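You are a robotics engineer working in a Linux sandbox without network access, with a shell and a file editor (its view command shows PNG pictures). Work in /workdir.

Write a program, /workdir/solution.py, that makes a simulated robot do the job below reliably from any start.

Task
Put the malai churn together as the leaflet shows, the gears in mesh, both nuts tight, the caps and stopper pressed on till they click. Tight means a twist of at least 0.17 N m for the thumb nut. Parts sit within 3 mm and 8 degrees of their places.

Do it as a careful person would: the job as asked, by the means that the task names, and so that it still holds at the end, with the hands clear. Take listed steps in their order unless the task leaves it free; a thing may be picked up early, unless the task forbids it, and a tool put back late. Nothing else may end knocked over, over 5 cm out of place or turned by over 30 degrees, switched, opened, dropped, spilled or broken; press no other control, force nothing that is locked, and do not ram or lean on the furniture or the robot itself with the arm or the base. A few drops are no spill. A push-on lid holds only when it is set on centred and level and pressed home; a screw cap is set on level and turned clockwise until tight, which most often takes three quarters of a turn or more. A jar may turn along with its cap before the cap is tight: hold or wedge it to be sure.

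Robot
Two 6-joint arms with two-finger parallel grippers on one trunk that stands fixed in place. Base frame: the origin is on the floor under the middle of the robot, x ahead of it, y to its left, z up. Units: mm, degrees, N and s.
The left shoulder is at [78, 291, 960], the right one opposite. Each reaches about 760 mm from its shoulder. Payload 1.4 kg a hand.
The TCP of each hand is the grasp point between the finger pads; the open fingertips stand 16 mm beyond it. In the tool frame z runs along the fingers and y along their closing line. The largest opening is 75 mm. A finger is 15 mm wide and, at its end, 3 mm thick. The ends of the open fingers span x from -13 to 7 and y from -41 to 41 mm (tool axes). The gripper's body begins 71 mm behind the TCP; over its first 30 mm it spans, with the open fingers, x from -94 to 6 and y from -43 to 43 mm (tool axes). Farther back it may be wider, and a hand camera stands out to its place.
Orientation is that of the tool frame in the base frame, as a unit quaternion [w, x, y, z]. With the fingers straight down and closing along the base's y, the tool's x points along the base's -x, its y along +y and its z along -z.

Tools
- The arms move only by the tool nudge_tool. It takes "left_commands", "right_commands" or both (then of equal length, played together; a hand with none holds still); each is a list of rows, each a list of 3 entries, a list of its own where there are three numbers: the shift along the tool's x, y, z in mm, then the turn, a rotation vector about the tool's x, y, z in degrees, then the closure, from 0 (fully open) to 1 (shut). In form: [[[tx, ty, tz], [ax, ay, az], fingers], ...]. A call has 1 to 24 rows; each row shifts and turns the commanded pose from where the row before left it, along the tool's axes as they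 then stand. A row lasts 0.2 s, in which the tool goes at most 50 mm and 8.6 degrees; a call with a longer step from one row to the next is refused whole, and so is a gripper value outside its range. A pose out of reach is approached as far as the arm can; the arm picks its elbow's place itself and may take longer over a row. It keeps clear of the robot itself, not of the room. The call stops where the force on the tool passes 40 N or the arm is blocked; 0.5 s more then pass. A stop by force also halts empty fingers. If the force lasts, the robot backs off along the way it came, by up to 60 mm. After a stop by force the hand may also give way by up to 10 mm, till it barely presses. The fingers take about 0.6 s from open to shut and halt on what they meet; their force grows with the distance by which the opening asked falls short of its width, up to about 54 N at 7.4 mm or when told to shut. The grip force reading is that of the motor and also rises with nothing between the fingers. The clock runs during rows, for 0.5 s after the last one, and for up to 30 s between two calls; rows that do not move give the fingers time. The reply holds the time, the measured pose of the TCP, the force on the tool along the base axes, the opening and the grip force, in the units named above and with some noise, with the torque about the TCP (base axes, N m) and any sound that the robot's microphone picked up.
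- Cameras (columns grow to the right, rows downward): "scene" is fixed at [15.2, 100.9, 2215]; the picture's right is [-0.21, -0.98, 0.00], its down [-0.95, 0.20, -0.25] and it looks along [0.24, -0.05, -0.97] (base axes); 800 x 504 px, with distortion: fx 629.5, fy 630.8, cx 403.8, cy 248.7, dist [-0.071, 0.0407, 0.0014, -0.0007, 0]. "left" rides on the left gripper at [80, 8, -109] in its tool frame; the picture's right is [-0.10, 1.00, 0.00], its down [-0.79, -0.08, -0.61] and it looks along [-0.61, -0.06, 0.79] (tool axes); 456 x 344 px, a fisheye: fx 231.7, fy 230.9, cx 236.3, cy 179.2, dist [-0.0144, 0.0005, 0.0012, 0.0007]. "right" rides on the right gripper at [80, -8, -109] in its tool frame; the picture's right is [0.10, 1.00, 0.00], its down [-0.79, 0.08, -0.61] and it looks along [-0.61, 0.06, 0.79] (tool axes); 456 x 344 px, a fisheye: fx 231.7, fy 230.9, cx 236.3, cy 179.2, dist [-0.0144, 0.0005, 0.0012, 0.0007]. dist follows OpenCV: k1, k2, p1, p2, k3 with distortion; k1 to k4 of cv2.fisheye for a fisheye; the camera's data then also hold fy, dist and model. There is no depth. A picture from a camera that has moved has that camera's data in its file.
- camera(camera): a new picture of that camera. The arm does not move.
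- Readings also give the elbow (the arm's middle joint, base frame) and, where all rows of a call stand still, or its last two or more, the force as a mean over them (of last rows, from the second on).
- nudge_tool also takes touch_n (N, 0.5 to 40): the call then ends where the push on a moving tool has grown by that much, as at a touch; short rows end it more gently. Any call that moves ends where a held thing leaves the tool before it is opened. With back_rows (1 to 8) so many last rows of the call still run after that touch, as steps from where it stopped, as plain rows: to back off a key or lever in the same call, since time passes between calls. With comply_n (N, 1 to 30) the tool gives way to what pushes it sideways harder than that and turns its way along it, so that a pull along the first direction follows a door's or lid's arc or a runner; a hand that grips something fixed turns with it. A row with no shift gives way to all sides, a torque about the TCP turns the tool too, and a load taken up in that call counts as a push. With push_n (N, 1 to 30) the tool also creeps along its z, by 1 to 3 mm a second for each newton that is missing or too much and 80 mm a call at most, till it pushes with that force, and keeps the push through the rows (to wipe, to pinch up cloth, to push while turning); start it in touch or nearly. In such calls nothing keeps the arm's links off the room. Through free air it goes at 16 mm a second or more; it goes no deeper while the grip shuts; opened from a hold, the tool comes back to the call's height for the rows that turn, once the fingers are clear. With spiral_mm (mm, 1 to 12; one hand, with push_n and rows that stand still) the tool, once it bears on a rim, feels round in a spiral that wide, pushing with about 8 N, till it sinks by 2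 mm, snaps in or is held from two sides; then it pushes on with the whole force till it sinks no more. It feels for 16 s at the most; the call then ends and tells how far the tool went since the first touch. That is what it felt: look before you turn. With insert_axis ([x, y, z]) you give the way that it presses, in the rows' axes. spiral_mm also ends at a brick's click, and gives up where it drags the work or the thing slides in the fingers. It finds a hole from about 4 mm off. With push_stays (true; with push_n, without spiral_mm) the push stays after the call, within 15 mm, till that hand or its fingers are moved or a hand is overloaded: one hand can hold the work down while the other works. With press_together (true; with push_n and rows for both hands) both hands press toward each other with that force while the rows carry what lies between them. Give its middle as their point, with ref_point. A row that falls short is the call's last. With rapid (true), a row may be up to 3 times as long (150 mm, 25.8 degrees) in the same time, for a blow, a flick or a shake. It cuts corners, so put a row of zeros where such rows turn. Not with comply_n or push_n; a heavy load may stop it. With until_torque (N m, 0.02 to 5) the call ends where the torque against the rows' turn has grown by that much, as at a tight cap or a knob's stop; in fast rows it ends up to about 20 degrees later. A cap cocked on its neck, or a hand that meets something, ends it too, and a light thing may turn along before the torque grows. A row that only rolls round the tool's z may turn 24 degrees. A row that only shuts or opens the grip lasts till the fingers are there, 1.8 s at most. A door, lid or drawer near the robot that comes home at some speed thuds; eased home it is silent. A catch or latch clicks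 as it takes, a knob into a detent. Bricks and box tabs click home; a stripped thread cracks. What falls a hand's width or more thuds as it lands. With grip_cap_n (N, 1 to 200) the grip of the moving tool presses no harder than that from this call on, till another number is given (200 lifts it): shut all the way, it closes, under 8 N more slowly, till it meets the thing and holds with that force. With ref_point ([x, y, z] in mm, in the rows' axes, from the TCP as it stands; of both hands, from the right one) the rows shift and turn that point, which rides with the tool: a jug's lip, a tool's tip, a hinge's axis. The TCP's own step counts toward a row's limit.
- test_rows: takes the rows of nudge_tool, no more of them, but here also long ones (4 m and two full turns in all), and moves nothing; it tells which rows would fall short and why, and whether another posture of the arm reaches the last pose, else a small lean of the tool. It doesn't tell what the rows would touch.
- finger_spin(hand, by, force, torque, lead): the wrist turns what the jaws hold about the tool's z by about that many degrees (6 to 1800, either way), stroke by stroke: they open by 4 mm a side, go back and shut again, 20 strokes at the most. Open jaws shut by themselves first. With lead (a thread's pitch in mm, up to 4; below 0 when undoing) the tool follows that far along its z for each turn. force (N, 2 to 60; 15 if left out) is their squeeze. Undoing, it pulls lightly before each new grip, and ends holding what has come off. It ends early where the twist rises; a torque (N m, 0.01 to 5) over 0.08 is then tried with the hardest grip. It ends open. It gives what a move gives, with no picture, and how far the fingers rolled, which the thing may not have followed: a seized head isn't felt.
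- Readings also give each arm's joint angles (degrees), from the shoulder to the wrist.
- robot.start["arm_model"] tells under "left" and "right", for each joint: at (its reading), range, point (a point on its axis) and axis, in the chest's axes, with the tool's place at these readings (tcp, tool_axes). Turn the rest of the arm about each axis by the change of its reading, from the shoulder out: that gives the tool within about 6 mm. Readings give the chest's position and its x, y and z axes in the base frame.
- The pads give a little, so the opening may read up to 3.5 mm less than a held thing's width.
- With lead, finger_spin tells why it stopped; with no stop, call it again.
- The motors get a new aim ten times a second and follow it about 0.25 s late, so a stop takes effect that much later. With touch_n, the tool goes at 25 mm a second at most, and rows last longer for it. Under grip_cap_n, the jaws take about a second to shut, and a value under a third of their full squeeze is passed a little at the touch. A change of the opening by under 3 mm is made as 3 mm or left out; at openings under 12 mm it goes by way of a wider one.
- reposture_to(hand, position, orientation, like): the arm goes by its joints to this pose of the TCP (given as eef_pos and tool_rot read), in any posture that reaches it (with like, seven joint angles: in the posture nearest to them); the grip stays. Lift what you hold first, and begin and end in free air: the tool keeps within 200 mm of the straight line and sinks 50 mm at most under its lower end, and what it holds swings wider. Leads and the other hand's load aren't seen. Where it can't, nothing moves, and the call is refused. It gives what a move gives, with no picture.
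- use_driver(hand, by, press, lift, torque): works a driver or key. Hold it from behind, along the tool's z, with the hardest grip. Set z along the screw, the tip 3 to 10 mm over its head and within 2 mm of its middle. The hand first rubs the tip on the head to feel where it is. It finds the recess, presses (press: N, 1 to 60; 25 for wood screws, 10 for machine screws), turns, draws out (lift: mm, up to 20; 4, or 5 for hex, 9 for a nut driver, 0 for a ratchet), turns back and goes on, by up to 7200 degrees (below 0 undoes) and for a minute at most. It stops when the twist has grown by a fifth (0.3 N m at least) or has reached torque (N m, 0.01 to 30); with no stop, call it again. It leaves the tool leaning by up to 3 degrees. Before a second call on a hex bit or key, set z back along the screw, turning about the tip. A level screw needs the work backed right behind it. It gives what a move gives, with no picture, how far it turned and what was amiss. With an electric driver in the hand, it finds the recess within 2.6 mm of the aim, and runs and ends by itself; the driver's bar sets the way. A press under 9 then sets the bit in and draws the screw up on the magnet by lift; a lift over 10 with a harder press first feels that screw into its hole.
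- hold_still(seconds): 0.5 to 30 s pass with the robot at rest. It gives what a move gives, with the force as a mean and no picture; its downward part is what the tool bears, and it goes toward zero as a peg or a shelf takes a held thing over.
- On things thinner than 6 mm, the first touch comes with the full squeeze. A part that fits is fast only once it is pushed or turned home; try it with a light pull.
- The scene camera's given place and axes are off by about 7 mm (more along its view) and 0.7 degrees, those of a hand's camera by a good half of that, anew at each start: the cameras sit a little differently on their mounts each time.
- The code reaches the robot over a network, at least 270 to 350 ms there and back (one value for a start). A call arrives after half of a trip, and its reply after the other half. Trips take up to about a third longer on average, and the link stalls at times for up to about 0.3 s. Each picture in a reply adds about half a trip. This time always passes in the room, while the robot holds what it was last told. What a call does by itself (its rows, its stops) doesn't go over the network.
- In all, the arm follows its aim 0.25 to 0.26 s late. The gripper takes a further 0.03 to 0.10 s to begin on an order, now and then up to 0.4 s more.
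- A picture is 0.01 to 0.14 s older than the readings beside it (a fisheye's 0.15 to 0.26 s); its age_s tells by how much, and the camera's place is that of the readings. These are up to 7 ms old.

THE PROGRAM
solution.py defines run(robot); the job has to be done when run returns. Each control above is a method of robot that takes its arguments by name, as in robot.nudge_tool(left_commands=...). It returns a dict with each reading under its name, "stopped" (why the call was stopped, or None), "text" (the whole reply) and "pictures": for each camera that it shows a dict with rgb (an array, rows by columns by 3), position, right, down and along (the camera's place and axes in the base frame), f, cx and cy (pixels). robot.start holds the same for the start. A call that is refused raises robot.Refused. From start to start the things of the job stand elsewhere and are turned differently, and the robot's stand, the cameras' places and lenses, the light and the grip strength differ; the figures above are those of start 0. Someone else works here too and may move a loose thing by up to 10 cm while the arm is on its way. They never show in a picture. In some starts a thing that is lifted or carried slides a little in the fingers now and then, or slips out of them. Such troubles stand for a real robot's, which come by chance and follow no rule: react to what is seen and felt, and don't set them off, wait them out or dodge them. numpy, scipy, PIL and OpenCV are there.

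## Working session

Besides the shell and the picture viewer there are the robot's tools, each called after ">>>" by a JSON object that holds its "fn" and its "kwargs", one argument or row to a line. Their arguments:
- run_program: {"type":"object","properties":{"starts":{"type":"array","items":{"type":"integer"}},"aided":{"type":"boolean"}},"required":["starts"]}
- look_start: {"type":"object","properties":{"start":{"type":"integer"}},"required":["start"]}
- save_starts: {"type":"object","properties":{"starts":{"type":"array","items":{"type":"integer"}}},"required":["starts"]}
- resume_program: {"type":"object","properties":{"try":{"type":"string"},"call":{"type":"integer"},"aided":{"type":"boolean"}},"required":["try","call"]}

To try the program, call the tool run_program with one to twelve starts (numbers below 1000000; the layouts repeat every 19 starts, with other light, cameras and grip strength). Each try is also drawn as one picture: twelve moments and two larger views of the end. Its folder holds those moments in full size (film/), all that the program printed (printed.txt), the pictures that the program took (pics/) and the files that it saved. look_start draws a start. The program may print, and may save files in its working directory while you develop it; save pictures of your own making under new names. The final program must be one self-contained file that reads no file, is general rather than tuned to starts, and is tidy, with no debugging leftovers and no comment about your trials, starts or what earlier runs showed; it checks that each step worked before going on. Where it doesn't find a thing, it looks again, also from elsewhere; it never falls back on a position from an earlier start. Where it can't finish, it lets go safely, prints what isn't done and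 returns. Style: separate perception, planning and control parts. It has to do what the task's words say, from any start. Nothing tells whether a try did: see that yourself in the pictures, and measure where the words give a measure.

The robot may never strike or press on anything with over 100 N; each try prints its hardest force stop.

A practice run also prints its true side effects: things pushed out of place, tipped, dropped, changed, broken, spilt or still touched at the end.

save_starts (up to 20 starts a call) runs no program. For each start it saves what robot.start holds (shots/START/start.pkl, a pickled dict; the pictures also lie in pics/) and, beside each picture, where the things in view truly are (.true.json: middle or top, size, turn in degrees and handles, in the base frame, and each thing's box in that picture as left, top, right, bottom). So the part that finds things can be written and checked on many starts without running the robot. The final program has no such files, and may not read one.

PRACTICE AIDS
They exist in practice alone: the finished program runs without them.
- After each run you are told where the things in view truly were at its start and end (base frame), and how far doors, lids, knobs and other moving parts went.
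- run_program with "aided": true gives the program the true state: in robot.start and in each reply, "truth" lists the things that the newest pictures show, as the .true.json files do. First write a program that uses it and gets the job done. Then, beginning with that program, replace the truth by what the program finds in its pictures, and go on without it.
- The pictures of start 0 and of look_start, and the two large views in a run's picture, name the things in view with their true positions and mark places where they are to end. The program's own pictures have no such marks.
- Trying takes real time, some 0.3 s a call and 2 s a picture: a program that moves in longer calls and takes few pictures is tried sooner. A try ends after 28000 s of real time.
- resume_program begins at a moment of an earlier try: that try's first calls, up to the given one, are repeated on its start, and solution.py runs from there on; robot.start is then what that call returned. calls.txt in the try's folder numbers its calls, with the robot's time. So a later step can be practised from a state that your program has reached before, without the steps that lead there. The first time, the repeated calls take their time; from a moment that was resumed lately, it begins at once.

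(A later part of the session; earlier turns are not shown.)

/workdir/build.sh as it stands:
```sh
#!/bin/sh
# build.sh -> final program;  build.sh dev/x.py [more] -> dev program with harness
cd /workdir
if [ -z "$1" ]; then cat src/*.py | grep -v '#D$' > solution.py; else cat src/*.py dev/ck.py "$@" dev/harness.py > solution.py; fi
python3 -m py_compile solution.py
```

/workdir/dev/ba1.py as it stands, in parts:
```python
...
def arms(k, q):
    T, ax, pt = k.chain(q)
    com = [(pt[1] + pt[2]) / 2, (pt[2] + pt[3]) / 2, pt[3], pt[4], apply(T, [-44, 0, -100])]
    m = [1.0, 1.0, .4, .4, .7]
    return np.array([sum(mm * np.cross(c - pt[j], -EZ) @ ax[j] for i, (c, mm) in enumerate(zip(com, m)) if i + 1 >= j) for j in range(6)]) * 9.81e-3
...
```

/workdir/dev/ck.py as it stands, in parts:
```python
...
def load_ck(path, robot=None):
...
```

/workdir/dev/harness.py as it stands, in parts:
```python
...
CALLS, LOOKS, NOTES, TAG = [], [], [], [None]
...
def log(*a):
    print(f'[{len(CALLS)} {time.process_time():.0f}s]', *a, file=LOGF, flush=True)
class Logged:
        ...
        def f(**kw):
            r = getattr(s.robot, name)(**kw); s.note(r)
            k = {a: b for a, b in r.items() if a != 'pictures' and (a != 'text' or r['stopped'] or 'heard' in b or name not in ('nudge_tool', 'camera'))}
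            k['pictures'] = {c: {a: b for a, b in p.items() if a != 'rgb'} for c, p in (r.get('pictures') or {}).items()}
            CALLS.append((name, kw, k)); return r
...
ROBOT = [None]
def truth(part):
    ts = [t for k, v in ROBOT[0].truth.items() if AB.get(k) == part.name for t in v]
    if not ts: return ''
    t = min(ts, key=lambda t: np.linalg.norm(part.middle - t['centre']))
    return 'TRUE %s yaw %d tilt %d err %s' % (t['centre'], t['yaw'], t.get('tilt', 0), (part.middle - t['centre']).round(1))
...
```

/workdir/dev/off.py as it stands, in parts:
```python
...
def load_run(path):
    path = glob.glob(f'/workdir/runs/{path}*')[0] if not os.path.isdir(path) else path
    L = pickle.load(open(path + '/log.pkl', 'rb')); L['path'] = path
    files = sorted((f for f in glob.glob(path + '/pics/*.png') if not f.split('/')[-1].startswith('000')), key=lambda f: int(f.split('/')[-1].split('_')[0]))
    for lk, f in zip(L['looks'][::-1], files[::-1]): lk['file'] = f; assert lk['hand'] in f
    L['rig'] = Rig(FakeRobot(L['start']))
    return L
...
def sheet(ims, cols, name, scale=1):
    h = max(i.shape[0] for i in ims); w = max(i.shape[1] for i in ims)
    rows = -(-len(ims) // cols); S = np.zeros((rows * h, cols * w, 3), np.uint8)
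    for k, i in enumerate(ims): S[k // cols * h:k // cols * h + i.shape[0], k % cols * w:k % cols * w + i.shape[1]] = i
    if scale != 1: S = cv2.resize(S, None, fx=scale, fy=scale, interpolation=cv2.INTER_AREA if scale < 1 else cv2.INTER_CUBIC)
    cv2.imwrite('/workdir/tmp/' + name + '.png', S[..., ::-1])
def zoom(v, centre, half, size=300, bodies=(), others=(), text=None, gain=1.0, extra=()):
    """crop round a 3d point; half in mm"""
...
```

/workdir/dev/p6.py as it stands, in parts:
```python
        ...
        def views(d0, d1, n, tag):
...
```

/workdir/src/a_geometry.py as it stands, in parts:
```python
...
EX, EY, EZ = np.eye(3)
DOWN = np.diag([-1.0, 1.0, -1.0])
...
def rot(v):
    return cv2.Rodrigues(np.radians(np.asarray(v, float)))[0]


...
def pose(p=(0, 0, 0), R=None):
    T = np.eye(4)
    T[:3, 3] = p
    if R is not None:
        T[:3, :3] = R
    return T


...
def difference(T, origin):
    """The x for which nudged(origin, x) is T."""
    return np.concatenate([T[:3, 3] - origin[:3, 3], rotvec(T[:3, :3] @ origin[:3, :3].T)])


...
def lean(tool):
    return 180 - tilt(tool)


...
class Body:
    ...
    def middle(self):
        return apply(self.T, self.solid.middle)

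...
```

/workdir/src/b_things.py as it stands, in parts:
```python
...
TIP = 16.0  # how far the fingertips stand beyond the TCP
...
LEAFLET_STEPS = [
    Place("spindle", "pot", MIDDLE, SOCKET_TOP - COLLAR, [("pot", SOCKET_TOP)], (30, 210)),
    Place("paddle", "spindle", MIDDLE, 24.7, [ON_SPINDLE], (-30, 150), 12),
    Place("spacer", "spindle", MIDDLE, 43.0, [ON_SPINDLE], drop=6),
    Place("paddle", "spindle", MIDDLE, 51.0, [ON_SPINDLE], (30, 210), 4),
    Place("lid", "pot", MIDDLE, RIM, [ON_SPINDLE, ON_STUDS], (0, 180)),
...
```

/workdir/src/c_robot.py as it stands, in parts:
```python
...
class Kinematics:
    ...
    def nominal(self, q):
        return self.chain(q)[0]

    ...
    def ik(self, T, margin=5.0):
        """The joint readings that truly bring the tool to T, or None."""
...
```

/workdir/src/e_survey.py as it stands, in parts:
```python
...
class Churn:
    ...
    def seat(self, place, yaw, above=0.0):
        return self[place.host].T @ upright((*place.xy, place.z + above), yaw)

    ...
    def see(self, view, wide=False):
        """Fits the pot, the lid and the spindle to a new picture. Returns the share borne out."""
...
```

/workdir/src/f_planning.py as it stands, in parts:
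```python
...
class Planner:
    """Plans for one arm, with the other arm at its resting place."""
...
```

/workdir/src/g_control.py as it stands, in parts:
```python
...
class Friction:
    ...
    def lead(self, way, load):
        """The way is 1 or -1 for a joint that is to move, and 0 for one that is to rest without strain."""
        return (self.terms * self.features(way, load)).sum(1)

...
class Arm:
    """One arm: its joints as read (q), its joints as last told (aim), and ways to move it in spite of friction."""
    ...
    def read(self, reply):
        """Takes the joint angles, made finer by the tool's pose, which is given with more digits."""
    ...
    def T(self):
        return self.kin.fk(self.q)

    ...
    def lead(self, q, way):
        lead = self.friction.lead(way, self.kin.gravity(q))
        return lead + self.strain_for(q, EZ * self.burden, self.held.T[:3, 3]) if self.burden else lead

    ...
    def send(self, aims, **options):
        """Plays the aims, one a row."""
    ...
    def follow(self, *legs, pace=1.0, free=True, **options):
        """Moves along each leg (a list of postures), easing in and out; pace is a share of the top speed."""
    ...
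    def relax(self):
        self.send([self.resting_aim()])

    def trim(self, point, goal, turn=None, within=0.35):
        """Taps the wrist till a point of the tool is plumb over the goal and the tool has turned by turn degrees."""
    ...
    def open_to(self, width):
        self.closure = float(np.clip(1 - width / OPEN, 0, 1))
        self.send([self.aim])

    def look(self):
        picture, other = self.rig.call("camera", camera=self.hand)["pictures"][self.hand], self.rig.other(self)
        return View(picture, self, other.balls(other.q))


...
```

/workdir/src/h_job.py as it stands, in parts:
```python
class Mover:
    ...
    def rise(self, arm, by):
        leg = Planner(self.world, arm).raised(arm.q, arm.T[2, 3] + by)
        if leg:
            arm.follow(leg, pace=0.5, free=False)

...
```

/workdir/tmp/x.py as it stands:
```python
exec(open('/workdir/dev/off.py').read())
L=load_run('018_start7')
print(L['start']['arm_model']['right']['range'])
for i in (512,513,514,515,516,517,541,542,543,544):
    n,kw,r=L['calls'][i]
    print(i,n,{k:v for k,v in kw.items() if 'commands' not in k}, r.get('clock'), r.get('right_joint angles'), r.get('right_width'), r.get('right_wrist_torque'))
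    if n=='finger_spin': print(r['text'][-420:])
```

```bash
cd /workdir && cut -c1-200 runs/020_start7/log.txt | grep -v '^\S* \S*    trim' | grep -v ' pot 0\.\| lid 0\.\| spindle 0\.\| held 0' | tail -n +12 | sed 's/ tilt 0 err \[[^]]*\]//; s/^\[\([0-9]*\) [0-9]*s\]/\1/'
```

```text
24  lower 1.9 -0.8 [7.8 6.6 0.9]
24  DOWN [ 1.59  0.31  4.69 -0.03 -0.66  0.08] [7.8 6.6 0.9]
28 NUT 0 TRUE [372.0, -47.0, 844.0] yaw 97 [([306.0, -15.0, 792.0], -26.0)]
31  shut [ 1.03  0.23 -2.53] 24.2 13.8
32  turned [ 1.01 -0.24 -3.04] 0.1 j6 -25 lag 0.032 24.2 [0.07, -0.01, 0.08] [-6.9 -5.2  0. ]
33  turned [ 2.11 -0.08 -2.66] 0.4 j6 38 lag 0.017 24.2 [0.17, 0.06, 0.12] [8.2 4.3 0.2]
34  turned [ 1.92 -0.58 -2.87] 0.2 j6 96 lag 0.037 24.2 [0.02, -0.22, 0.11] [ 6.   4.4 -0.5]
37 NUT 1 TRUE [372.0, -47.0, 844.0] yaw -102 [([306.0, -15.0, 792.0], -26.0)]
41  shut [ 1.1   1.09 -2.18] 23.3 12.5
42  turned [ 0.75  0.57 -2.98] 0.0 j6 -25 lag 0.016 23.1 [0.11, -0.04, 0.12] [-7.5 -5.   0. ]
43  turned [ 2.16  0.38 -2.63] 0.7 j6 39 lag 0.012 23.1 [-0.08, 0.18, 0.06] [ 7.   5.2 -0.2]
44  turned [ 2.06 -0.47 -2.66] 0.4 j6 96 lag 0.019 23.1 [-0.13, -0.07, 0.09] [6.8 4.7 0.5]
47 NUT 2 TRUE [372.0, -48.0, 843.0] yaw 57 [([306.0, -15.0, 792.0], -26.0)]
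51  shut [ 0.71  1.2  -2.52] 24.0 13.0
52  turned [ 0.78  0.8  -3.2 ] 0.2 j6 -25 lag 0.031 24.0 [0.13, 0.0, 0.11] [-7.7 -4.3 -0.1]
53  turned [ 2.36  0.63 -2.89] 0.8 j6 39 lag -0.003 24.0 [0.1, 0.12, 0.12] [8.1 5.9 0. ]
54  turned [ 1.93 -0.17 -2.9 ] 0.5 j6 96 lag 0.013 23.8 [-0.01, -0.2, 0.09] [5.7 4.7 0. ]
57 NUT 3 TRUE [372.0, -48.0, 843.0] yaw -140 [([306.0, -16.0, 792.0], -26.0)]
62  shut [ 0.63  0.93 -3.55] 24.0 12.8
63  turned [ 0.38  0.43 -4.18] 0.3 j6 -25 lag 0.029 24.0 [0.02, 0.13, 0.09] [-5.9 -5.4 -0.9]
64  turned [ 1.71  0.43 -3.66] 0.6 j6 39 lag -0.000 24.0 [0.12, 0.12, 0.1] [7.9 5.9 0.2]
65  turned [ 1.6   0.03 -3.77] 0.1 j6 96 lag 0.037 24.0 [-0.03, -0.24, 0.07] [4.6 3.8 0.1]
68 NUT 4 TRUE [372.0, -48.0, 842.0] yaw 20 [([306.0, -16.0, 792.0], -26.0)]
72  shut [ 0.96  1.2  -2.96] 23.5 10.0
73  turned [ 0.49  0.82 -3.37] 0.4 j6 -25 lag 0.021 23.3 [0.1, 0.15, 0.14] [-6.9 -5.5  0.7]
74  turned [ 2.05  0.86 -2.97] 0.7 j6 39 lag -0.009 22.9 [0.05, 0.14, 0.1] [9.  5.1 0.7]
75  turned [ 2.09 -0.12 -2.93] 0.6 j6 96 lag 0.013 22.9 [-0.02, -0.2, 0.08] [5.1 3.2 0.7]
78 NUT 5 TRUE [372.0, -48.0, 842.0] yaw -174 [([306.0, -16.0, 792.0], -26.0)]
83  shut [ 0.62  0.92 -2.43] 24.2 13.7
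84  turned [ 0.6   0.36 -3.21] 0.1 j6 -25 lag 0.033 24.2 [-0.04, 0.07, 0.11] [-6.3 -4.8 -0.2]
85  turned [ 1.69  0.49 -2.72] 0.5 j6 39 lag 0.002 24.2 [0.16, -0.07, 0.07] [6.6 5.2 0. ]
86  turned [ 1.4  -0.1  -2.65] 0.6 j6 96 lag 0.013 24.2 [-0.06, -0.16, 0.11] [5.6 4.  0.2]
89 NUT 6 TRUE [371.0, -48.0, 841.0] yaw -13 [([306.0, -16.0, 792.0], -26.0)]
100  shut [ 0.68  1.23 -2.89] 23.1 11.7
101  turned [ 1.14  1.11 -3.72] 0.4 j6 -25 lag 0.008 23.1 [-0.08, 0.1, 0.03] [-4.6 -4.2 -0.8]
102  turned [ 2.67  0.33 -3.32] 0.9 j6 39 lag -0.018 23.1 [-0.03, 0.16, 0.1] [7.4 6.1 0.7]
103  turned [ 2.11 -0.47 -3.42] 0.5 j6 96 lag 0.019 22.9 [-0.06, -0.19, 0.08] [5.7 3.8 0.2]
106 NUT 7 TRUE [371.0, -48.0, 841.0] yaw 146 [([306.0, -16.0, 792.0], -26.0)]
111  shut [ 1.05  1.01 -2.96] 24.2 13.1
112  turned [ 0.52  0.85 -3.39] 0.5 j6 -25 lag 0.025 24.0 [-0.1, 0.0, 0.08] [-6.  -5.8 -0.1]
113  turned [ 1.67  0.53 -3.24] 0.6 j6 39 lag -0.001 24.0 [0.17, -0.06, 0.12] [ 5.8  4.  -0.9]
114  turned [ 1.55  0.22 -3.22] 0.6 j6 96 lag 0.006 24.0 [-0.17, 0.0, 0.11] [ 5.6  4.  -0.1]
117 NUT 8 TRUE [371.0, -48.0, 840.0] yaw -51 [([306.0, -16.0, 792.0], -27.0)]
123  shut [ 0.88  0.52 -1.94] 23.8 13.4
124  turned [ 0.61  0.36 -2.99] 0.1 j6 -25 lag 0.002 23.8 [0.04, 0.06, 0.07] [-5.9 -6.5  0.1]
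125  turned [ 1.98  0.33 -2.49] 0.7 j6 38 lag 0.029 23.8 [0.23, -0.02, 0.05] [ 7.3  4.3 -0.1]
126  turned [ 1.58 -0.08 -2.51] 0.5 j6 96 lag 0.006 23.8 [-0.06, -0.07, 0.1] [ 6.7  4.1 -0.2]
129 NUT 9 TRUE [371.0, -48.0, 839.0] yaw 107 [([306.0, -16.0, 792.0], -27.0)]
134  shut [ 0.99  0.97 -2.97] 23.5 12.9
135  turned [ 1.13  0.55 -3.5 ] 0.3 j6 -25 lag 0.019 23.3 [0.06, -0.13, 0.11] [-7.9 -6.6 -0.4]
136  turned [ 2.27  0.24 -3.04] 0.9 j6 39 lag -0.007 23.3 [0.12, 0.11, 0.1] [8.4 5.5 0.4]
137  turned [ 2.14 -0.53 -2.83] 0.7 j6 96 lag 0.026 23.1 [-0.12, -0.09, 0.08] [ 6.9  3.4 -0.7]
140 NUT 10 TRUE [371.0, -49.0, 839.0] yaw -89 [([306.0, -16.0, 792.0], -27.0)]
147  shut [ 0.37  1.32 -3.36] 24.2 11.3
148  turned [ 1.53  1.13 -3.71] 0.6 j6 -25 lag 0.022 24.2 [0.05, -0.03, 0.1] [-6.  -5.7  0.7]
149  turned [ 3.22  0.03 -3.54] 1.1 j6 38 lag 0.027 24.2 [0.26, 0.04, 0.11] [7.7 3.7 1. ]
150  turned [ 0.56  2.72 -3.15] 0.7 j6 96 lag -0.020 23.1 [-0.17, 0.04, 0.12] [7.4 5.4 1. ]
153 NUT 11 TRUE [371.0, -49.0, 838.0] yaw 94 [([306.0, -16.0, 792.0], -27.0)]
158  shut [ 0.37  1.03 -2.4 ] 24.2 13.4
159  turned [ 4.17 10.12 -2.77] 2.6 j6 -26 lag 0.065 20.5 [0.02, 0.08, 0.21] [-7.  -4.4 -1. ]
160    !! stopped in row 6 (right hand): the held thing left the tool; the commanded pose is now the measured one 
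161 TROUBLE the right arm fell short: stopped in row 6 (right hand): the held thing left the tool; the commanded pose is now the measured one ck_161 rss 323
164 confirm nut match 0.24 borne 0.41 alike 0.65 [-1.27 -3.82 -0.03 -0.   -0.    0.  ] TRUE [371.0, -51.0, 838.0] yaw 84
166  at [-1.43  0.34  0.76 -0.18  0.08  0.16] lean 0 [38.83 39.42 80.19 58.58 85.69 -6.  ]
169  closed [-0.36  0.04  0.7  -0.41 -0.31  0.12] 24.2 25.1
170    !! stopped in row 7 (right hand): the held thing left the tool; the commanded pose is now the measured one 
171 TROUBLE the right arm fell short: stopped in row 7 (right hand): the held thing left the tool; the commanded pose is now the measured one ck_171 rss 323
171 Traceback (most recent call last):
  File "solution.py", line 2302, in run
    try: _run(lg)
         ~~~~^^^^
  File "solution.py", line 2249, in run
    job.do(place)
    ~~~~~~^^^^^^^
  File "solution.py", line 2162, in do
    self.recover(trouble)
    ~~~~~~~~~~~~^^^^^^^^^
  File "solution.py", line 2150, in recover
    raise trouble
  File "solution.py", line 2158, in do
    if self.try_step(place):
       ~~~~~~~~~~~~~^^^^^^^
  File "solution.py", line 2142, in try_step
    self.handler.mount(arm, part, plan[1], place, plan[2])
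    ~~~~~~~~~~~~~~~~~~^^^^^^^^^^^^^^^^^^^^^^^^^^^^^^^^^^^^
  File "solution.py", line 2053, in mount
    self.pick(arm, part, grip)
    ~~~~~~~~~^^^^^^^^^^^^^^^^^
  File "solution.py", line 1990, in pick
    mover.rise(arm, 35)
    ~~~~~~~~~~^^^^^^^^^
  File "solution.py", line 1818, in rise
    arm.follow(leg, pace=0.5, free=False)
    ~~~~~~~~~~^^^^^^^^^^^^^^^^^^^^^^^^^^^
  File "solution.py", line 1681, in follow
    self.send(aims + aims[-1:], **options)
    ~~~~~~~~~^^^^^^^^^^^^^^^^^^^^^^^^^^^^^
  File "solution.py", line 2286, in send
    try: return _send(self, aims, **o)
                ~~~~~^^^^^^^^^^^^^^^^^
  File "solution.py", line 1649, in send
    raise Trouble(f"the {self.hand} arm fell short: {reply['stopped'] or 'out of reach'}")
<run_path>.Trouble: the right arm fell short: stopped in row 7 (right hand): the held thing left the tool; the commanded pose is now the measured one
```

```bash
cd /workdir && head -2 runs/020_start7/calls.txt; tail -12 runs/020_start7/calls.txt | head -3; cat > dev/p9.py <<'E'
def lagt(arm): return (arm.aim - arm.reading - arm.lead(arm.q, np.array([0,0,0,0,0,1.])))[5] * Arm.STIFFNESS[5]
def pots(): return [(t['centre'], t['yaw']) for t in ROBOT[0].truth['churn pot']]
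def picture_file(d, v):
    d = getattr(v, 'folder', d); v.folder = d
    fs = sorted((f for f in glob.glob(d + '/pics/*.png') if not f.split('/')[-1].startswith('000')), key=lambda f: int(f.split('/')[-1].split('_')[0]))
    return fs[v.index]
def run(robot):
    job = load_ck('/workdir/runs/020_start7/ck_161.pkl', robot)
    arm, churn, place = job.rig.arms[1], job.churn, LEAFLET_STEPS[8]
    nut = [p for p in job.world.parts if p.name == 'nut' and p.middle[2] > 800][0]
    arm.open_to(47)
    for n, torques in enumerate(([0.1, 0.15, 0.2, 0.25, 0.3], [0.25, 0.35, 0.45, 0.55, 0.7, 0.85, 1.0])):
        churn.see(arm.look(), True)
        point = churn.seat(place, 0)[:3, 3]; point[2] += 4 + TIP
        stroke = Planner(job.world, arm, 47, [nut]).stroke(point)
        job.mover.rise(arm, 8)
        arm.follow([stroke[4]], free=False); arm.follow(stroke[5:7], free=False)
        arm.relax(); churn.see(arm.look())
        point[:2] = churn.seat(place, 0)[:2, 3]
        arm.trim(0 * EZ, point, within=0.6)
        arm.closure = 1.0; arm.send([arm.aim], grip_cap_n=200)
        log(' shut', arm.T[:3, 3] - point, arm.width, CALLS[-1][2][arm.hand + '_finger_force'], truth(nut), pots())
        point = arm.T[:3, 3]; R0 = arm.T[:3, :3]
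        for torque in torques:
            for rep in range(5):
                before = arm.T
                q = arm.kin.ik(pose(point, rot(EZ * (difference(arm.T, pose(point, R0))[5] - 1.0)) @ R0), 0)
                way = np.clip((q - arm.q) * 5, -1, 1) * [1, .5, .5, 0, 0, 0]; way[5] = 1
                aim = q + arm.lead(q, way)
                aim[5] = arm.reading[5] + arm.lead(q, way)[5] + torque / Arm.STIFFNESS[5]
                arm.send([(aim + arm.aim) / 2, aim, aim, aim])
                gave = -difference(arm.T, before)[5]
                log('  t %.2f gave %.1f' % (torque, gave), 'lag %.3f' % lagt(arm), arm.width, CALLS[-1][2][arm.hand + '_wrist_torque'], arm.force, arm.T[:3, 3] - point, 'j6 %.1f' % arm.q[5])
                if gave < 0.5: break
            arm.look(); log('    ', truth(nut), pots())
        arm.relax(); arm.open_to(47)
    job.mover.rise(arm, 30); arm.look()
E
./build.sh dev/p9.py
```

```text
1 3.5 s nudge_tool
2 6.0 s nudge_tool
646 1242.4 s nudge_tool
647 1243.4 s reposture_to
648 1247.1 s nudge_tool
```

>>> {"fn": "resume_program", "kwargs": {
  "try": "020_start7",
  "call": 647,
  "aided": true
}}

```text
start 7: the program ran to its end; ended at 1355 s after 75 calls; force stops 0; side effects: none; picture: runs/021_start7/film.png
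truly, at the start (base frame, mm): churn pot middle [456.0, -51.0, 792.0], turned 19.0 degrees; churn spindle middle [305.0, 169.0, 810.0], turned -92.0 degrees; churn paddle middle [280.0, 241.0, 759.0], turned -26.0 degrees; churn paddle middle [456.0, 123.0, 759.0], turned -166.0 degrees; paddle spacer middle [361.0, 198.0, 754.0], turned 69.0 degrees; churn lid middle [543.0, 294.0, 768.0], turned -21.0 degrees; brass bush middle [343.0, -412.0, 757.0], turned -159.0 degrees; small gear middle [264.0, -391.0, 749.0], turned 28.0 degrees; thrust ring middle [407.0, -424.0, 752.0], turned 144.0 degrees; crank gear middle [341.0, -274.0, 771.0], turned -171.0 degrees; axle cap middle [444.0, -344.0, 757.0], turned 15.0 degrees; spindle cap middle [374.0, -364.0, 757.0], turned 121.0 degrees; filler stopper middle [437.0, -287.0, 758.0], turned 91.0 degrees; thumb nut middle [543.0, -269.0, 757.0], turned 95.0 degrees; thumb nut middle [508.0, -316.0, 757.0], turned -77.0 degrees; gear board middle [441.0, -339.0, 745.0], turned -92.0 degrees
truly, at the end (base frame, mm): churn pot middle [289.0, -12.0, 792.0], turned -51.0 degrees; churn spindle middle [289.0, -11.0, 806.0], turned -111.0 degrees; churn lid middle [288.0, -12.0, 844.0], turned -51.0 degrees; brass bush middle [288.0, -12.0, 832.0], turned -134.0 degrees; small gear middle [264.0, -391.0, 749.0], turned 28.0 degrees; thrust ring middle [322.0, 16.0, 838.0], turned -176.0 degrees; crank gear middle [341.0, -275.0, 771.0], turned -171.0 degrees; axle cap middle [444.0, -344.0, 757.0], turned 15.0 degrees; spindle cap middle [374.0, -364.0, 757.0], turned 121.0 degrees; filler stopper middle [260.0, -34.0, 833.0], turned 128.0 degrees; thumb nut middle [335.0, -69.0, 838.0], turned 37.0 degrees; thumb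 nut middle [508.0, -316.0, 757.0], turned -77.0 degrees; gear board middle [441.0, -339.0, 745.0], turned -92.0 degrees; paddle board middle [396.0, 237.0, 754.0], turned -91.0 degrees; churn leaflet middle [725.0, -52.0, 873.0], turned -83.0 degrees
<run_path>.Trouble: the right arm fell short: stopped in row 4 (right hand): the held thing left the tool; the commanded pose is now the measured one
```

```bash
cd /workdir && cut -c1-200 runs/021_start7/log.txt | grep -v '^\S* \S*    trim' | grep -v ' pot 0\.\| lid 0\.\| spindle 0\.\| held 0' | sed 's/ tilt 0 err \[[^]]*\]//; s/^\[\([0-9]*\) [0-9]*s\]/\1/'
```

```text
9  shut [ 1.28 -0.75  0.53] 23.8 50.3 TRUE [371.0, -51.0, 838.0] yaw 84 [([306.0, -17.0, 792.0], -28.0)]
10   t 0.10 gave 0.0 lag 0.079 23.8 [-0.05, -0.1, 0.3] [-1.32 -2.31 -0.02] [-0.06 -0.03  0.01] j6 -33.6
11      TRUE [371.0, -51.0, 838.0] yaw 84 [([306.0, -17.0, 792.0], -28.0)]
12   t 0.15 gave 0.6 lag 0.107 23.8 [0.06, 0.34, 0.31] [-0.74 -2.58 -0.05] [-0.1   0.03 -0.02] j6 -33.0
13   t 0.15 gave 0.5 lag 0.111 23.8 [0.11, 0.13, 0.3] [-3.99 -4.85 -0.14] [-0.5  -0.59  0.13] j6 -32.5
14   t 0.15 gave 0.5 lag 0.115 23.8 [0.16, 0.28, 0.28] [-3.97 -5.22  0.13] [-0.49 -0.61  0.04] j6 -32.1
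15      TRUE [370.0, -52.0, 838.0] yaw 82 [([306.0, -17.0, 792.0], -28.0)]
16   t 0.20 gave 1.0 lag 0.131 23.8 [0.13, 0.19, 0.35] [-4.19 -5.74  0.07] [-0.71 -0.89  0.  ] j6 -31.2
17   t 0.20 gave 0.8 lag 0.138 23.5 [0.15, 0.21, 0.31] [-3.83 -5.2  -0.04] [-0.93 -1.13  0.  ] j6 -30.4
18   t 0.20 gave 0.7 lag 0.151 23.5 [-0.06, -0.07, 0.35] [-3.71 -3.92  0.13] [-0.98 -1.33  0.06] j6 -29.8
19   t 0.20 gave 0.7 lag 0.148 23.5 [0.12, 0.26, 0.29] [-4.14 -4.87 -0.1 ] [-0.98 -1.55  0.08] j6 -29.1
20   t 0.20 gave 0.7 lag 0.152 23.5 [0.06, 0.26, 0.34] [-5.81 -5.69 -0.06] [-1.21 -1.72  0.02] j6 -28.5
21      TRUE [370.0, -53.0, 838.0] yaw 80 [([306.0, -17.0, 792.0], -29.0)]
22   t 0.25 gave 1.3 lag 0.160 23.5 [-0.01, 0.07, 0.38] [-5.48 -5.95 -0.21] [-1.36 -2.03 -0.02] j6 -27.3
23   t 0.25 gave 1.3 lag 0.154 23.5 [0.1, 0.24, 0.33] [-5.03 -6.25 -0.2 ] [-1.95 -2.1  -0.02] j6 -26.0
24   t 0.25 gave 1.8 lag 0.130 23.5 [0.08, 0.22, 0.26] [-5.15 -5.78  0.31] [-2.18 -2.57 -0.1 ] j6 -24.4
25   t 0.25 gave 1.6 lag 0.136 23.3 [0.11, 0.28, 0.29] [-6.44 -6.61 -0.05] [-2.13 -2.59 -0.14] j6 -23.0
26   t 0.25 gave 2.2 lag 0.100 23.1 [0.06, 0.2, 0.28] [-5.89 -6.41 -0.03] [-1.93 -2.44 -0.17] j6 -21.0
27      TRUE [368.0, -54.0, 838.0] yaw 77 [([305.0, -18.0, 792.0], -30.0)]
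28   t 0.30 gave 3.2 lag 0.083 22.9 [0.03, 0.25, 0.2] [-5.72 -5.7  -0.11] [-1.63 -2.31 -0.28] j6 -18.1
29   t 0.30 gave 3.8 lag 0.040 22.4 [0.03, 0.31, 0.08] [-5.29 -5.41  0.01] [-1.19 -1.43 -0.4 ] j6 -14.7
30   t 0.30 gave 2.6 lag 0.108 22.2 [0.15, 0.0, 0.33] [-7.03 -6.86  0.02] [-1.41 -1.01 -0.52] j6 -12.3
31   t 0.30 gave 1.8 lag 0.168 22.0 [-0.03, 0.18, 0.4] [-4.   -4.26  0.22] [-1.11 -0.71 -0.2 ] j6 -10.6
32   t 0.30 gave 1.8 lag 0.177 22.0 [0.08, 0.21, 0.44] [-4.08 -4.61  0.35] [-1.18 -0.86 -0.26] j6 -9.0
33      TRUE [368.0, -55.0, 838.0] yaw 74 [([305.0, -18.0, 792.0], -30.0)]
45  shut [ 0.83 -0.65  0.01] 23.8 50.1 TRUE [368.0, -55.0, 838.0] yaw 74 [([305.0, -18.0, 792.0], -30.0)]
46   t 0.25 gave 1.5 lag 0.119 23.8 [0.22, -0.14, 0.35] [-1.71 -2.88 -1.09] [-1.63 -1.11  0.33] j6 -32.3
47   t 0.25 gave 1.2 lag 0.159 23.8 [0.04, 0.01, 0.35] [-5.69 -5.19  0.41] [-2.4  -1.81 -0.1 ] j6 -31.1
48   t 0.25 gave 1.1 lag 0.174 23.8 [0.06, 0.14, 0.45] [-5.66 -4.73  0.1 ] [-2.72 -2.15 -0.07] j6 -30.2
49   t 0.25 gave 1.0 lag 0.181 23.8 [0.01, 0.14, 0.44] [-3.48 -3.55  0.13] [-2.51 -2.15 -0.11] j6 -29.3
50   t 0.25 gave 1.1 lag 0.172 23.8 [0.15, 0.19, 0.39] [-6.94 -6.62  0.17] [-3.12 -2.35 -0.1 ] j6 -28.2
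51      TRUE [365.0, -57.0, 838.0] yaw 68 [([303.0, -18.0, 792.0], -32.0)]
52   t 0.35 gave 2.4 lag 0.183 23.8 [0.12, 0.13, 0.47] [-6.5  -6.87 -0.09] [-4.42 -3.44  0.07] j6 -26.1
53   t 0.35 gave 1.9 lag 0.211 23.8 [0.06, -0.06, 0.48] [-6.42 -6.52  0.19] [-4.83 -3.94 -0.01] j6 -24.3
54   t 0.35 gave 1.9 lag 0.217 23.8 [0.03, -0.02, 0.51] [-7.5  -7.05  0.31] [-5.04 -4.15 -0.03] j6 -22.6
55   t 0.35 gave 2.0 lag 0.206 23.8 [0.06, 0.01, 0.54] [-7.24 -7.13  0.  ] [-6.23 -4.8  -0.02] j6 -20.7
56   t 0.35 gave 2.0 lag 0.207 23.8 [0.04, -0.03, 0.55] [-7.52 -6.72  0.13] [-7.02 -5.8  -0.06] j6 -18.8
57      TRUE [361.0, -61.0, 838.0] yaw 59 [([301.0, -18.0, 792.0], -36.0)]
58   t 0.45 gave 3.4 lag 0.206 23.8 [0.09, 0.16, 0.48] [-6.62 -6.57  0.14] [-9.24 -7.31  0.12] j6 -15.7
59   t 0.45 gave 3.4 lag 0.215 23.8 [0.13, 0.03, 0.54] [-8.06 -7.37  0.19] [-9.8  -7.48  0.  ] j6 -12.6
60   t 0.45 gave 3.8 lag 0.187 23.8 [0.21, 0.22, 0.47] [-5.68 -6.08  0.11] [-10.17  -7.37  -0.04] j6 -9.1
61   t 0.45 gave 4.1 lag 0.171 23.8 [0.08, 0.21, 0.39] [-7.15 -6.94 -0.04] [-10.27  -7.56  -0.14] j6 -5.5
62   t 0.45 gave 4.9 lag 0.120 23.5 [0.1, 0.24, 0.31] [-6.23 -6.89  0.06] [-10.    -7.08  -0.28] j6 -1.1
63      TRUE [356.0, -64.0, 838.0] yaw 53 [([299.0, -18.0, 792.0], -39.0)]
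64   t 0.55 gave 7.5 lag 0.051 22.4 [0.19, 0.27, 0.11] [-7.38 -7.16  0.05] [-8.58 -6.53 -0.28] j6 5.5
65   t 0.55 gave 4.7 lag 0.220 22.0 [0.18, 0.08, 0.43] [-7.09 -6.56  0.12] [-7.5  -6.45 -0.38] j6 9.5
66   t 0.55 gave 4.5 lag 0.222 22.0 [0.37, 0.06, 0.42] [-6.34 -6.45  0.36] [-12.71  -8.96   0.84] j6 13.8
67   t 0.55 gave 4.2 lag 0.241 22.0 [0.35, 0.09, 0.52] [-5.25 -4.4  -0.01] [-17.49 -10.58   2.05] j6 17.8
68   t 0.55 gave 3.8 lag 0.269 22.0 [0.17, -0.01, 0.6] [-2.51 -1.48 -0.82] [-21.15 -10.92   3.62] j6 21.4
69      TRUE [342.0, -67.0, 842.0] yaw 43 tilt 2 err [28.1 18.3 -1.4] [([292.0, -15.0, 794.0], -47.0)]
70   t 0.70 gave 5.4 lag 0.314 22.2 [0.23, -0.02, 0.63] [0.42 0.7  0.82] [-25.43 -11.19   4.54] j6 26.4
71   t 0.70 gave 5.6 lag 0.331 22.4 [0.38, -0.01, 0.57] [2.99 1.88 2.44] [-29.2  -12.79   3.54] j6 31.2
72   t 0.70 gave 4.9 lag 0.345 22.7 [0.3, 0.08, 0.62] [2.5  0.74 1.69] [-31.77 -13.6    3.32] j6 35.8
73   t 0.70 gave 5.5 lag 0.334 23.1 [0.33, 0.18, 0.53] [4.05 1.35 1.44] [-31.09 -15.03   1.9 ] j6 40.6
74    !! stopped in row 4 (right hand): the held thing left the tool; the commanded pose is now the measured one 
75 Traceback (most recent call last):
  File "solution.py", line 2298, in run
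    try: _run(lg)
         ~~~~^^^^
  File "solution.py", line 2239, in run
    arm.send([(aim + arm.aim) / 2, aim, aim, aim])
    ~~~~~~~~^^^^^^^^^^^^^^^^^^^^^^^^^^^^^^^^^^^^^^
  File "solution.py", line 2282, in send
    try: return _send(self, aims, **o)
                ~~~~~^^^^^^^^^^^^^^^^^
  File "solution.py", line 1649, in send
    raise Trouble(f"the {self.hand} arm fell short: {reply['stopped'] or 'out of reach'}")
<run_path>.Trouble: the right arm fell short: stopped in row 4 (right hand): the held thing left the tool; the commanded pose is now the measured one
```

```bash
cd /workdir && cat > tmp/x.py <<'E'
exec(open('/workdir/dev/off.py').read())
X=[];Y=[]
for n in ('020_start7','021_start7','018_start7'):
    L=pickle.load(open(f'/workdir/runs/{n}/log.pkl','rb'))
    if n=='020_start7': kin=load_run('018_start7')['rig'].arms[1].kin
    for s in L['sends']:
        if s['hand']!='right': continue
        c=L['calls'][s['call']][2]
        if c['stopped'] or len(s['aims'])>22: continue
        e=s['aims'][-1]-s['r1']; T=kin.nominal(s['r1'])
        if lean(T)>10: continue
        F=np.array(c['right_ft_force']); lever=-44*T[:3,0]
        X.append([*e,np.cross(lever,F)[2]/1000,1,n=='021_start7']);Y.append(c['right_wrist_torque'][2])
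X=np.array(X);Y=np.array(Y)
for m in (X[:,-1]==0,X[:,-1]==1):
    w=np.linalg.lstsq(X[m,:-1],Y[m],rcond=None)[0]; print(m.sum(),w.round(3),(X[m,:-1]@w-Y[m]).std())
for a in np.arange(-1.5,6,.5):
    m=(X[:,5]>a)&(X[:,5]<=a+.5)
    if m.any(): print(a+.25,m.sum(),Y[m].mean().round(3),Y[m].std().round(3))
E
python3 tmp/x.py
```

```text
347 [-0.   -0.    0.    0.    0.    0.07 -0.01  0.01] 0.027811022269048295
60 [-0.22 -0.03  0.04  0.03 -0.14  0.12  0.21 -0.02] 0.03213028056890503
-1.25 6 -0.068 0.012
-0.75 42 -0.055 0.031
-0.25 19 -0.018 0.031
0.25 228 0.021 0.028
0.75 30 0.071 0.025
1.25 35 0.087 0.026
1.75 5 0.116 0.05
2.25 6 0.287 0.041
2.75 8 0.305 0.03
3.25 13 0.4 0.048
3.75 8 0.494 0.047
4.25 1 0.52 0.0
4.75 1 0.6 0.0
5.25 3 0.577 0.041
5.75 1 0.62 0.0
```

```bash
cd /workdir && cat > tmp/x.py <<'E'
exec(open('/workdir/dev/off.py').read())
job=load_ck('/workdir/runs/018_start7/ck_643.pkl'); ch=job.churn
v=ch.views[-1]
fs=sorted(glob.glob('runs/021_start7/pics/*.png')); im=cv2.imread(fs[-7])[...,::-1]
fs2=sorted(glob.glob('runs/020_start7/pics/*.png')); im2=cv2.imread(fs2[-2])[...,::-1]
sheet([zoom(v,ch['lid'].middle,100,600,ch.parts,ch.parts),zoom(v,ch['lid'].middle,100,600),cv2.resize(im,(600,452)),cv2.resize(im2,(600,452))],2,'a')
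E
python3 tmp/x.py
```

```text
(no output)
```

View /workdir/tmp/a.png

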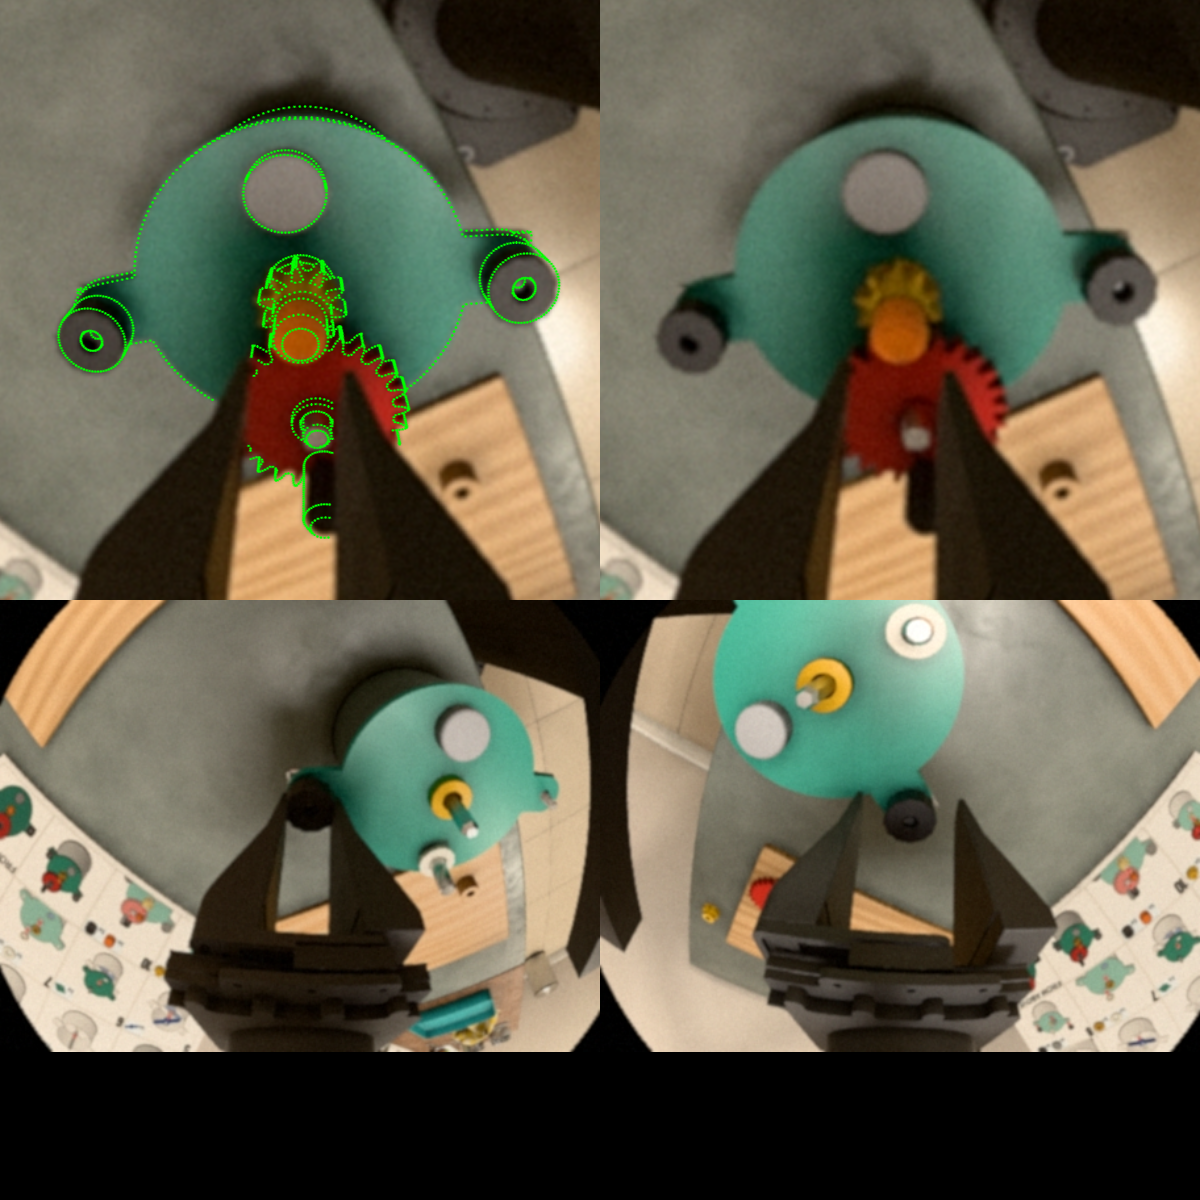

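```bash
cd /workdir && cat dev/r1.py | head -20; cat > tmp/x.py <<'E'
exec(open('/workdir/dev/r1.py').read().split("if __name__")[0])
kin=load_run('018_start7')['rig'].arms[1].kin
for ln in (0,15,30):
  for z in (765,800,850,900,930):
    print('lean',ln,'z',z,end=': ')
    for yaw in (0,60,100):
        ok=[r for r in range(60,760,5) if kin.ik(pose(kin.foot*[1,1,0]+[r,0,z],rot(-EY*ln)@rot(EZ*yaw)@DOWN)) is not None]
        print(yaw,(ok[0],ok[-1]),end=' ')
    print()
for n in range(19):
    T={}
    for f in glob.glob(f'/workdir/shots/{n}/pics/*.true.json'):
        J=json.load(open(f)); J=J if isinstance(J,list) else J.get('things',J)
        for t in J: T[t['name']]=t
    print(n,[(k.split()[0][0]+k.split()[1][0],[int(x) for x in T[k]['centre'][:2]],int(T[k]['yaw'])) for k in ('churn pot','paddle board','gear board','churn leaflet') if k in T])
E
python3 tmp/x.py; cat tmp/t4a.txt tmp/t4b.txt | grep ' pot '
```

```text
exec(open('/workdir/dev/off.py').read())
def scene(L):
    vs=[v for v in L['views'] if v.tag=='survey']; W=World(); W.boards=L['boards']
    for arm in L['rig'].arms: arm.white=table_colour([v for v in vs if v.arm is arm],W.boards)
    W.front,W.wall=find_table_edges(vs,W.boards); sl,leaf=find_leaflet(vs,W.boards); W.fixtures.append(leaf)
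    sp,pot=find_pot(vs,(180,-300),(700,300)); ss,spindle,holder=find_spindle(vs,W.boards); W.parts+=[pot,spindle,holder]
    return W,vs,(sl,sp,ss)
if __name__=='__main__':
  for path in sorted(glob.glob('/workdir/runs/01[23]_*')):
    L=dataset(path.split('/')[-1])[0]; t0=time.time(); W,vs,sc=scene(L); pot,spindle,_=W.parts; leaf=W.fixtures[1]
    T={AB[t['name']]:t for t in L['parts']}; c=np.array(T['pot']['centre']); lf=truth_of(L).get('churn leaflet',[dict(centre=[0,0,0],yaw=0)])[0]
    print(L['n'],np.round(sc,2),'front',W.front-c[0],'wall',W.wall-c[1],'pot',(pot.T[:3,3]-c)[:2].round(1),round(wrap(heading(pot.T[:3,0])-T['pot']['yaw'],180),1),'spi',(spindle.T[:3,3]-T['spindle']['centre'])[:2].round(1),apply(inv(W.boards[0].T),spindle.T[:3,3])[:2].round(1),round(wrap(heading(W.boards[0].T[:3,0])-T['spindle']['yaw'],60)),'leaf',(apply(leaf.T,[96,0,0])-lf['centre'])[:2].round(),round(heading(leaf.T[:3,0])-lf['yaw']-90),'%.1fs'%(time.time()-t0))
lean 0 z 765: 0 (100, 465) 60 (120, 485) 100 (145, 515) 
lean 0 z 800: 0 (85, 465) 60 (100, 485) 100 (125, 510) 
lean 0 z 850: 0 (60, 450) 60 (60, 470) 100 (60, 500) 
lean 0 z 900: 0 (60, 435) 60 (60, 455) 100 (60, 485) 
lean 0 z 930: 0 (60, 415) 60 (60, 435) 100 (70, 465) 
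lean 15 z 765: 0 (165, 530) 60 (180, 550) 100 (210, 580) 
lean 15 z 800: 0 (145, 525) 60 (165, 545) 100 (195, 575) 
lean 15 z 850: 0 (60, 515) 60 (85, 535) 100 (135, 565) 
lean 15 z 900: 0 (60, 495) 60 (60, 520) 100 (60, 550) 
lean 15 z 930: 0 (60, 485) 60 (60, 505) 100 (70, 540) 
lean 30 z 765: 0 (230, 590) 60 (245, 610) 100 (270, 635) 
lean 30 z 800: 0 (215, 590) 60 (235, 610) 100 (265, 635) 
lean 30 z 850: 0 (160, 580) 60 (190, 600) 100 (230, 625) 
lean 30 z 900: 0 (60, 565) 60 (65, 585) 100 (80, 615) 
lean 30 z 930: 0 (60, 550) 60 (75, 575) 100 (95, 605) 
0 [('cp', [466, 73], 178), ('pb', [470, 361], -98)]
1 [('cp', [385, -15], -114), ('gb', [417, -310], -90)]
2 [('cp', [310, 119], 151), ('gb', [367, -210], -90)]
3 [('cp', [486, 119], -28), ('gb', [467, -160], -90)]
4 [('cp', [396, 43], -43), ('gb', [422, -244], -89)]
5 [('cp', [430, 27], 164), ('gb', [408, -243], -92)]
6 [('cp', [398, 57], -7), ('gb', [406, -211], -86)]
7 [('cp', [456, -51], 19), ('gb', [441, -339], -92)]
8 [('cp', [393, 57], 23), ('gb', [410, -272], -88)]
9 [('cp', [431, 4], 35), ('gb', [467, -260], -90)]
10 [('cp', [379, -3], 5), ('gb', [339, -288], -92)]
11 [('cp', [479, 50], 143), ('gb', [517, -217], -91)]
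12 [('cp', [363, 14], -145), ('gb', [366, -303], -91)]
13 [('cp', [490, 30], -22), ('pb', [496, 336], -98)]
14 [('cp', [463, 107], -148), ('gb', [469, -216], -94)]
15 [('cp', [427, -53], -175), ('pb', [417, 220], -90)]
16 [('cp', [474, 25], 17), ('gb', [469, -295], -90)]
17 [('cp', [251, 104], -125), ('gb', [340, -153], -95)]
18 [('cp', [329, -29], -48), ('gb', [378, -298], -85)]
0 pot [464.  73.] awk 188 ('left', array([360.,   0.]), 'awk 25', 'lean 10') 0.2s
3 pot [485. 119.] awk 208 ('left', array([360.,  60.]), 'awk 74', 'lean 10') 0.2s
10 pot [378.  -4.] awk 79 ('right', array([280., -20.]), 'awk 0', 'lean 10') 0.3s
2 pot [309. 119.] awk 88 ('left', array([270.,  40.]), 'awk 0', 'lean 10') 0.3s
6 pot [397.  56.] awk 122 ('left', array([320.,   0.]), 'awk 0', 'lean 10') 0.2s
8 pot [392.  57.] awk 140 ('left', array([310.,   0.]), 'awk 0', 'lean 10') 0.3s
1 pot [383. -16.] awk 83 ('right', array([310., -10.]), 'awk 2', 'lean 10') 0.3s
4 pot [395.  43.] awk 79 ('left', array([320.,   0.]), 'awk 0', 'lean 10') 0.2s
11 pot [477.  50.] awk 151 ('left', array([410.,   0.]), 'awk 67', 'lean 10') 0.2s
5 pot [429.  27.] awk 121 ('left', array([320.,   0.]), 'awk 0', 'lean 10') 0.2s
7 pot [454. -52.] awk 129 ('left', array([310., -10.]), 'awk 0', 'lean 10') 0.3s
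9 pot [430.   3.] awk 136 ('left', array([360., -20.]), 'awk 39', 'lean 10') 0.2s
```

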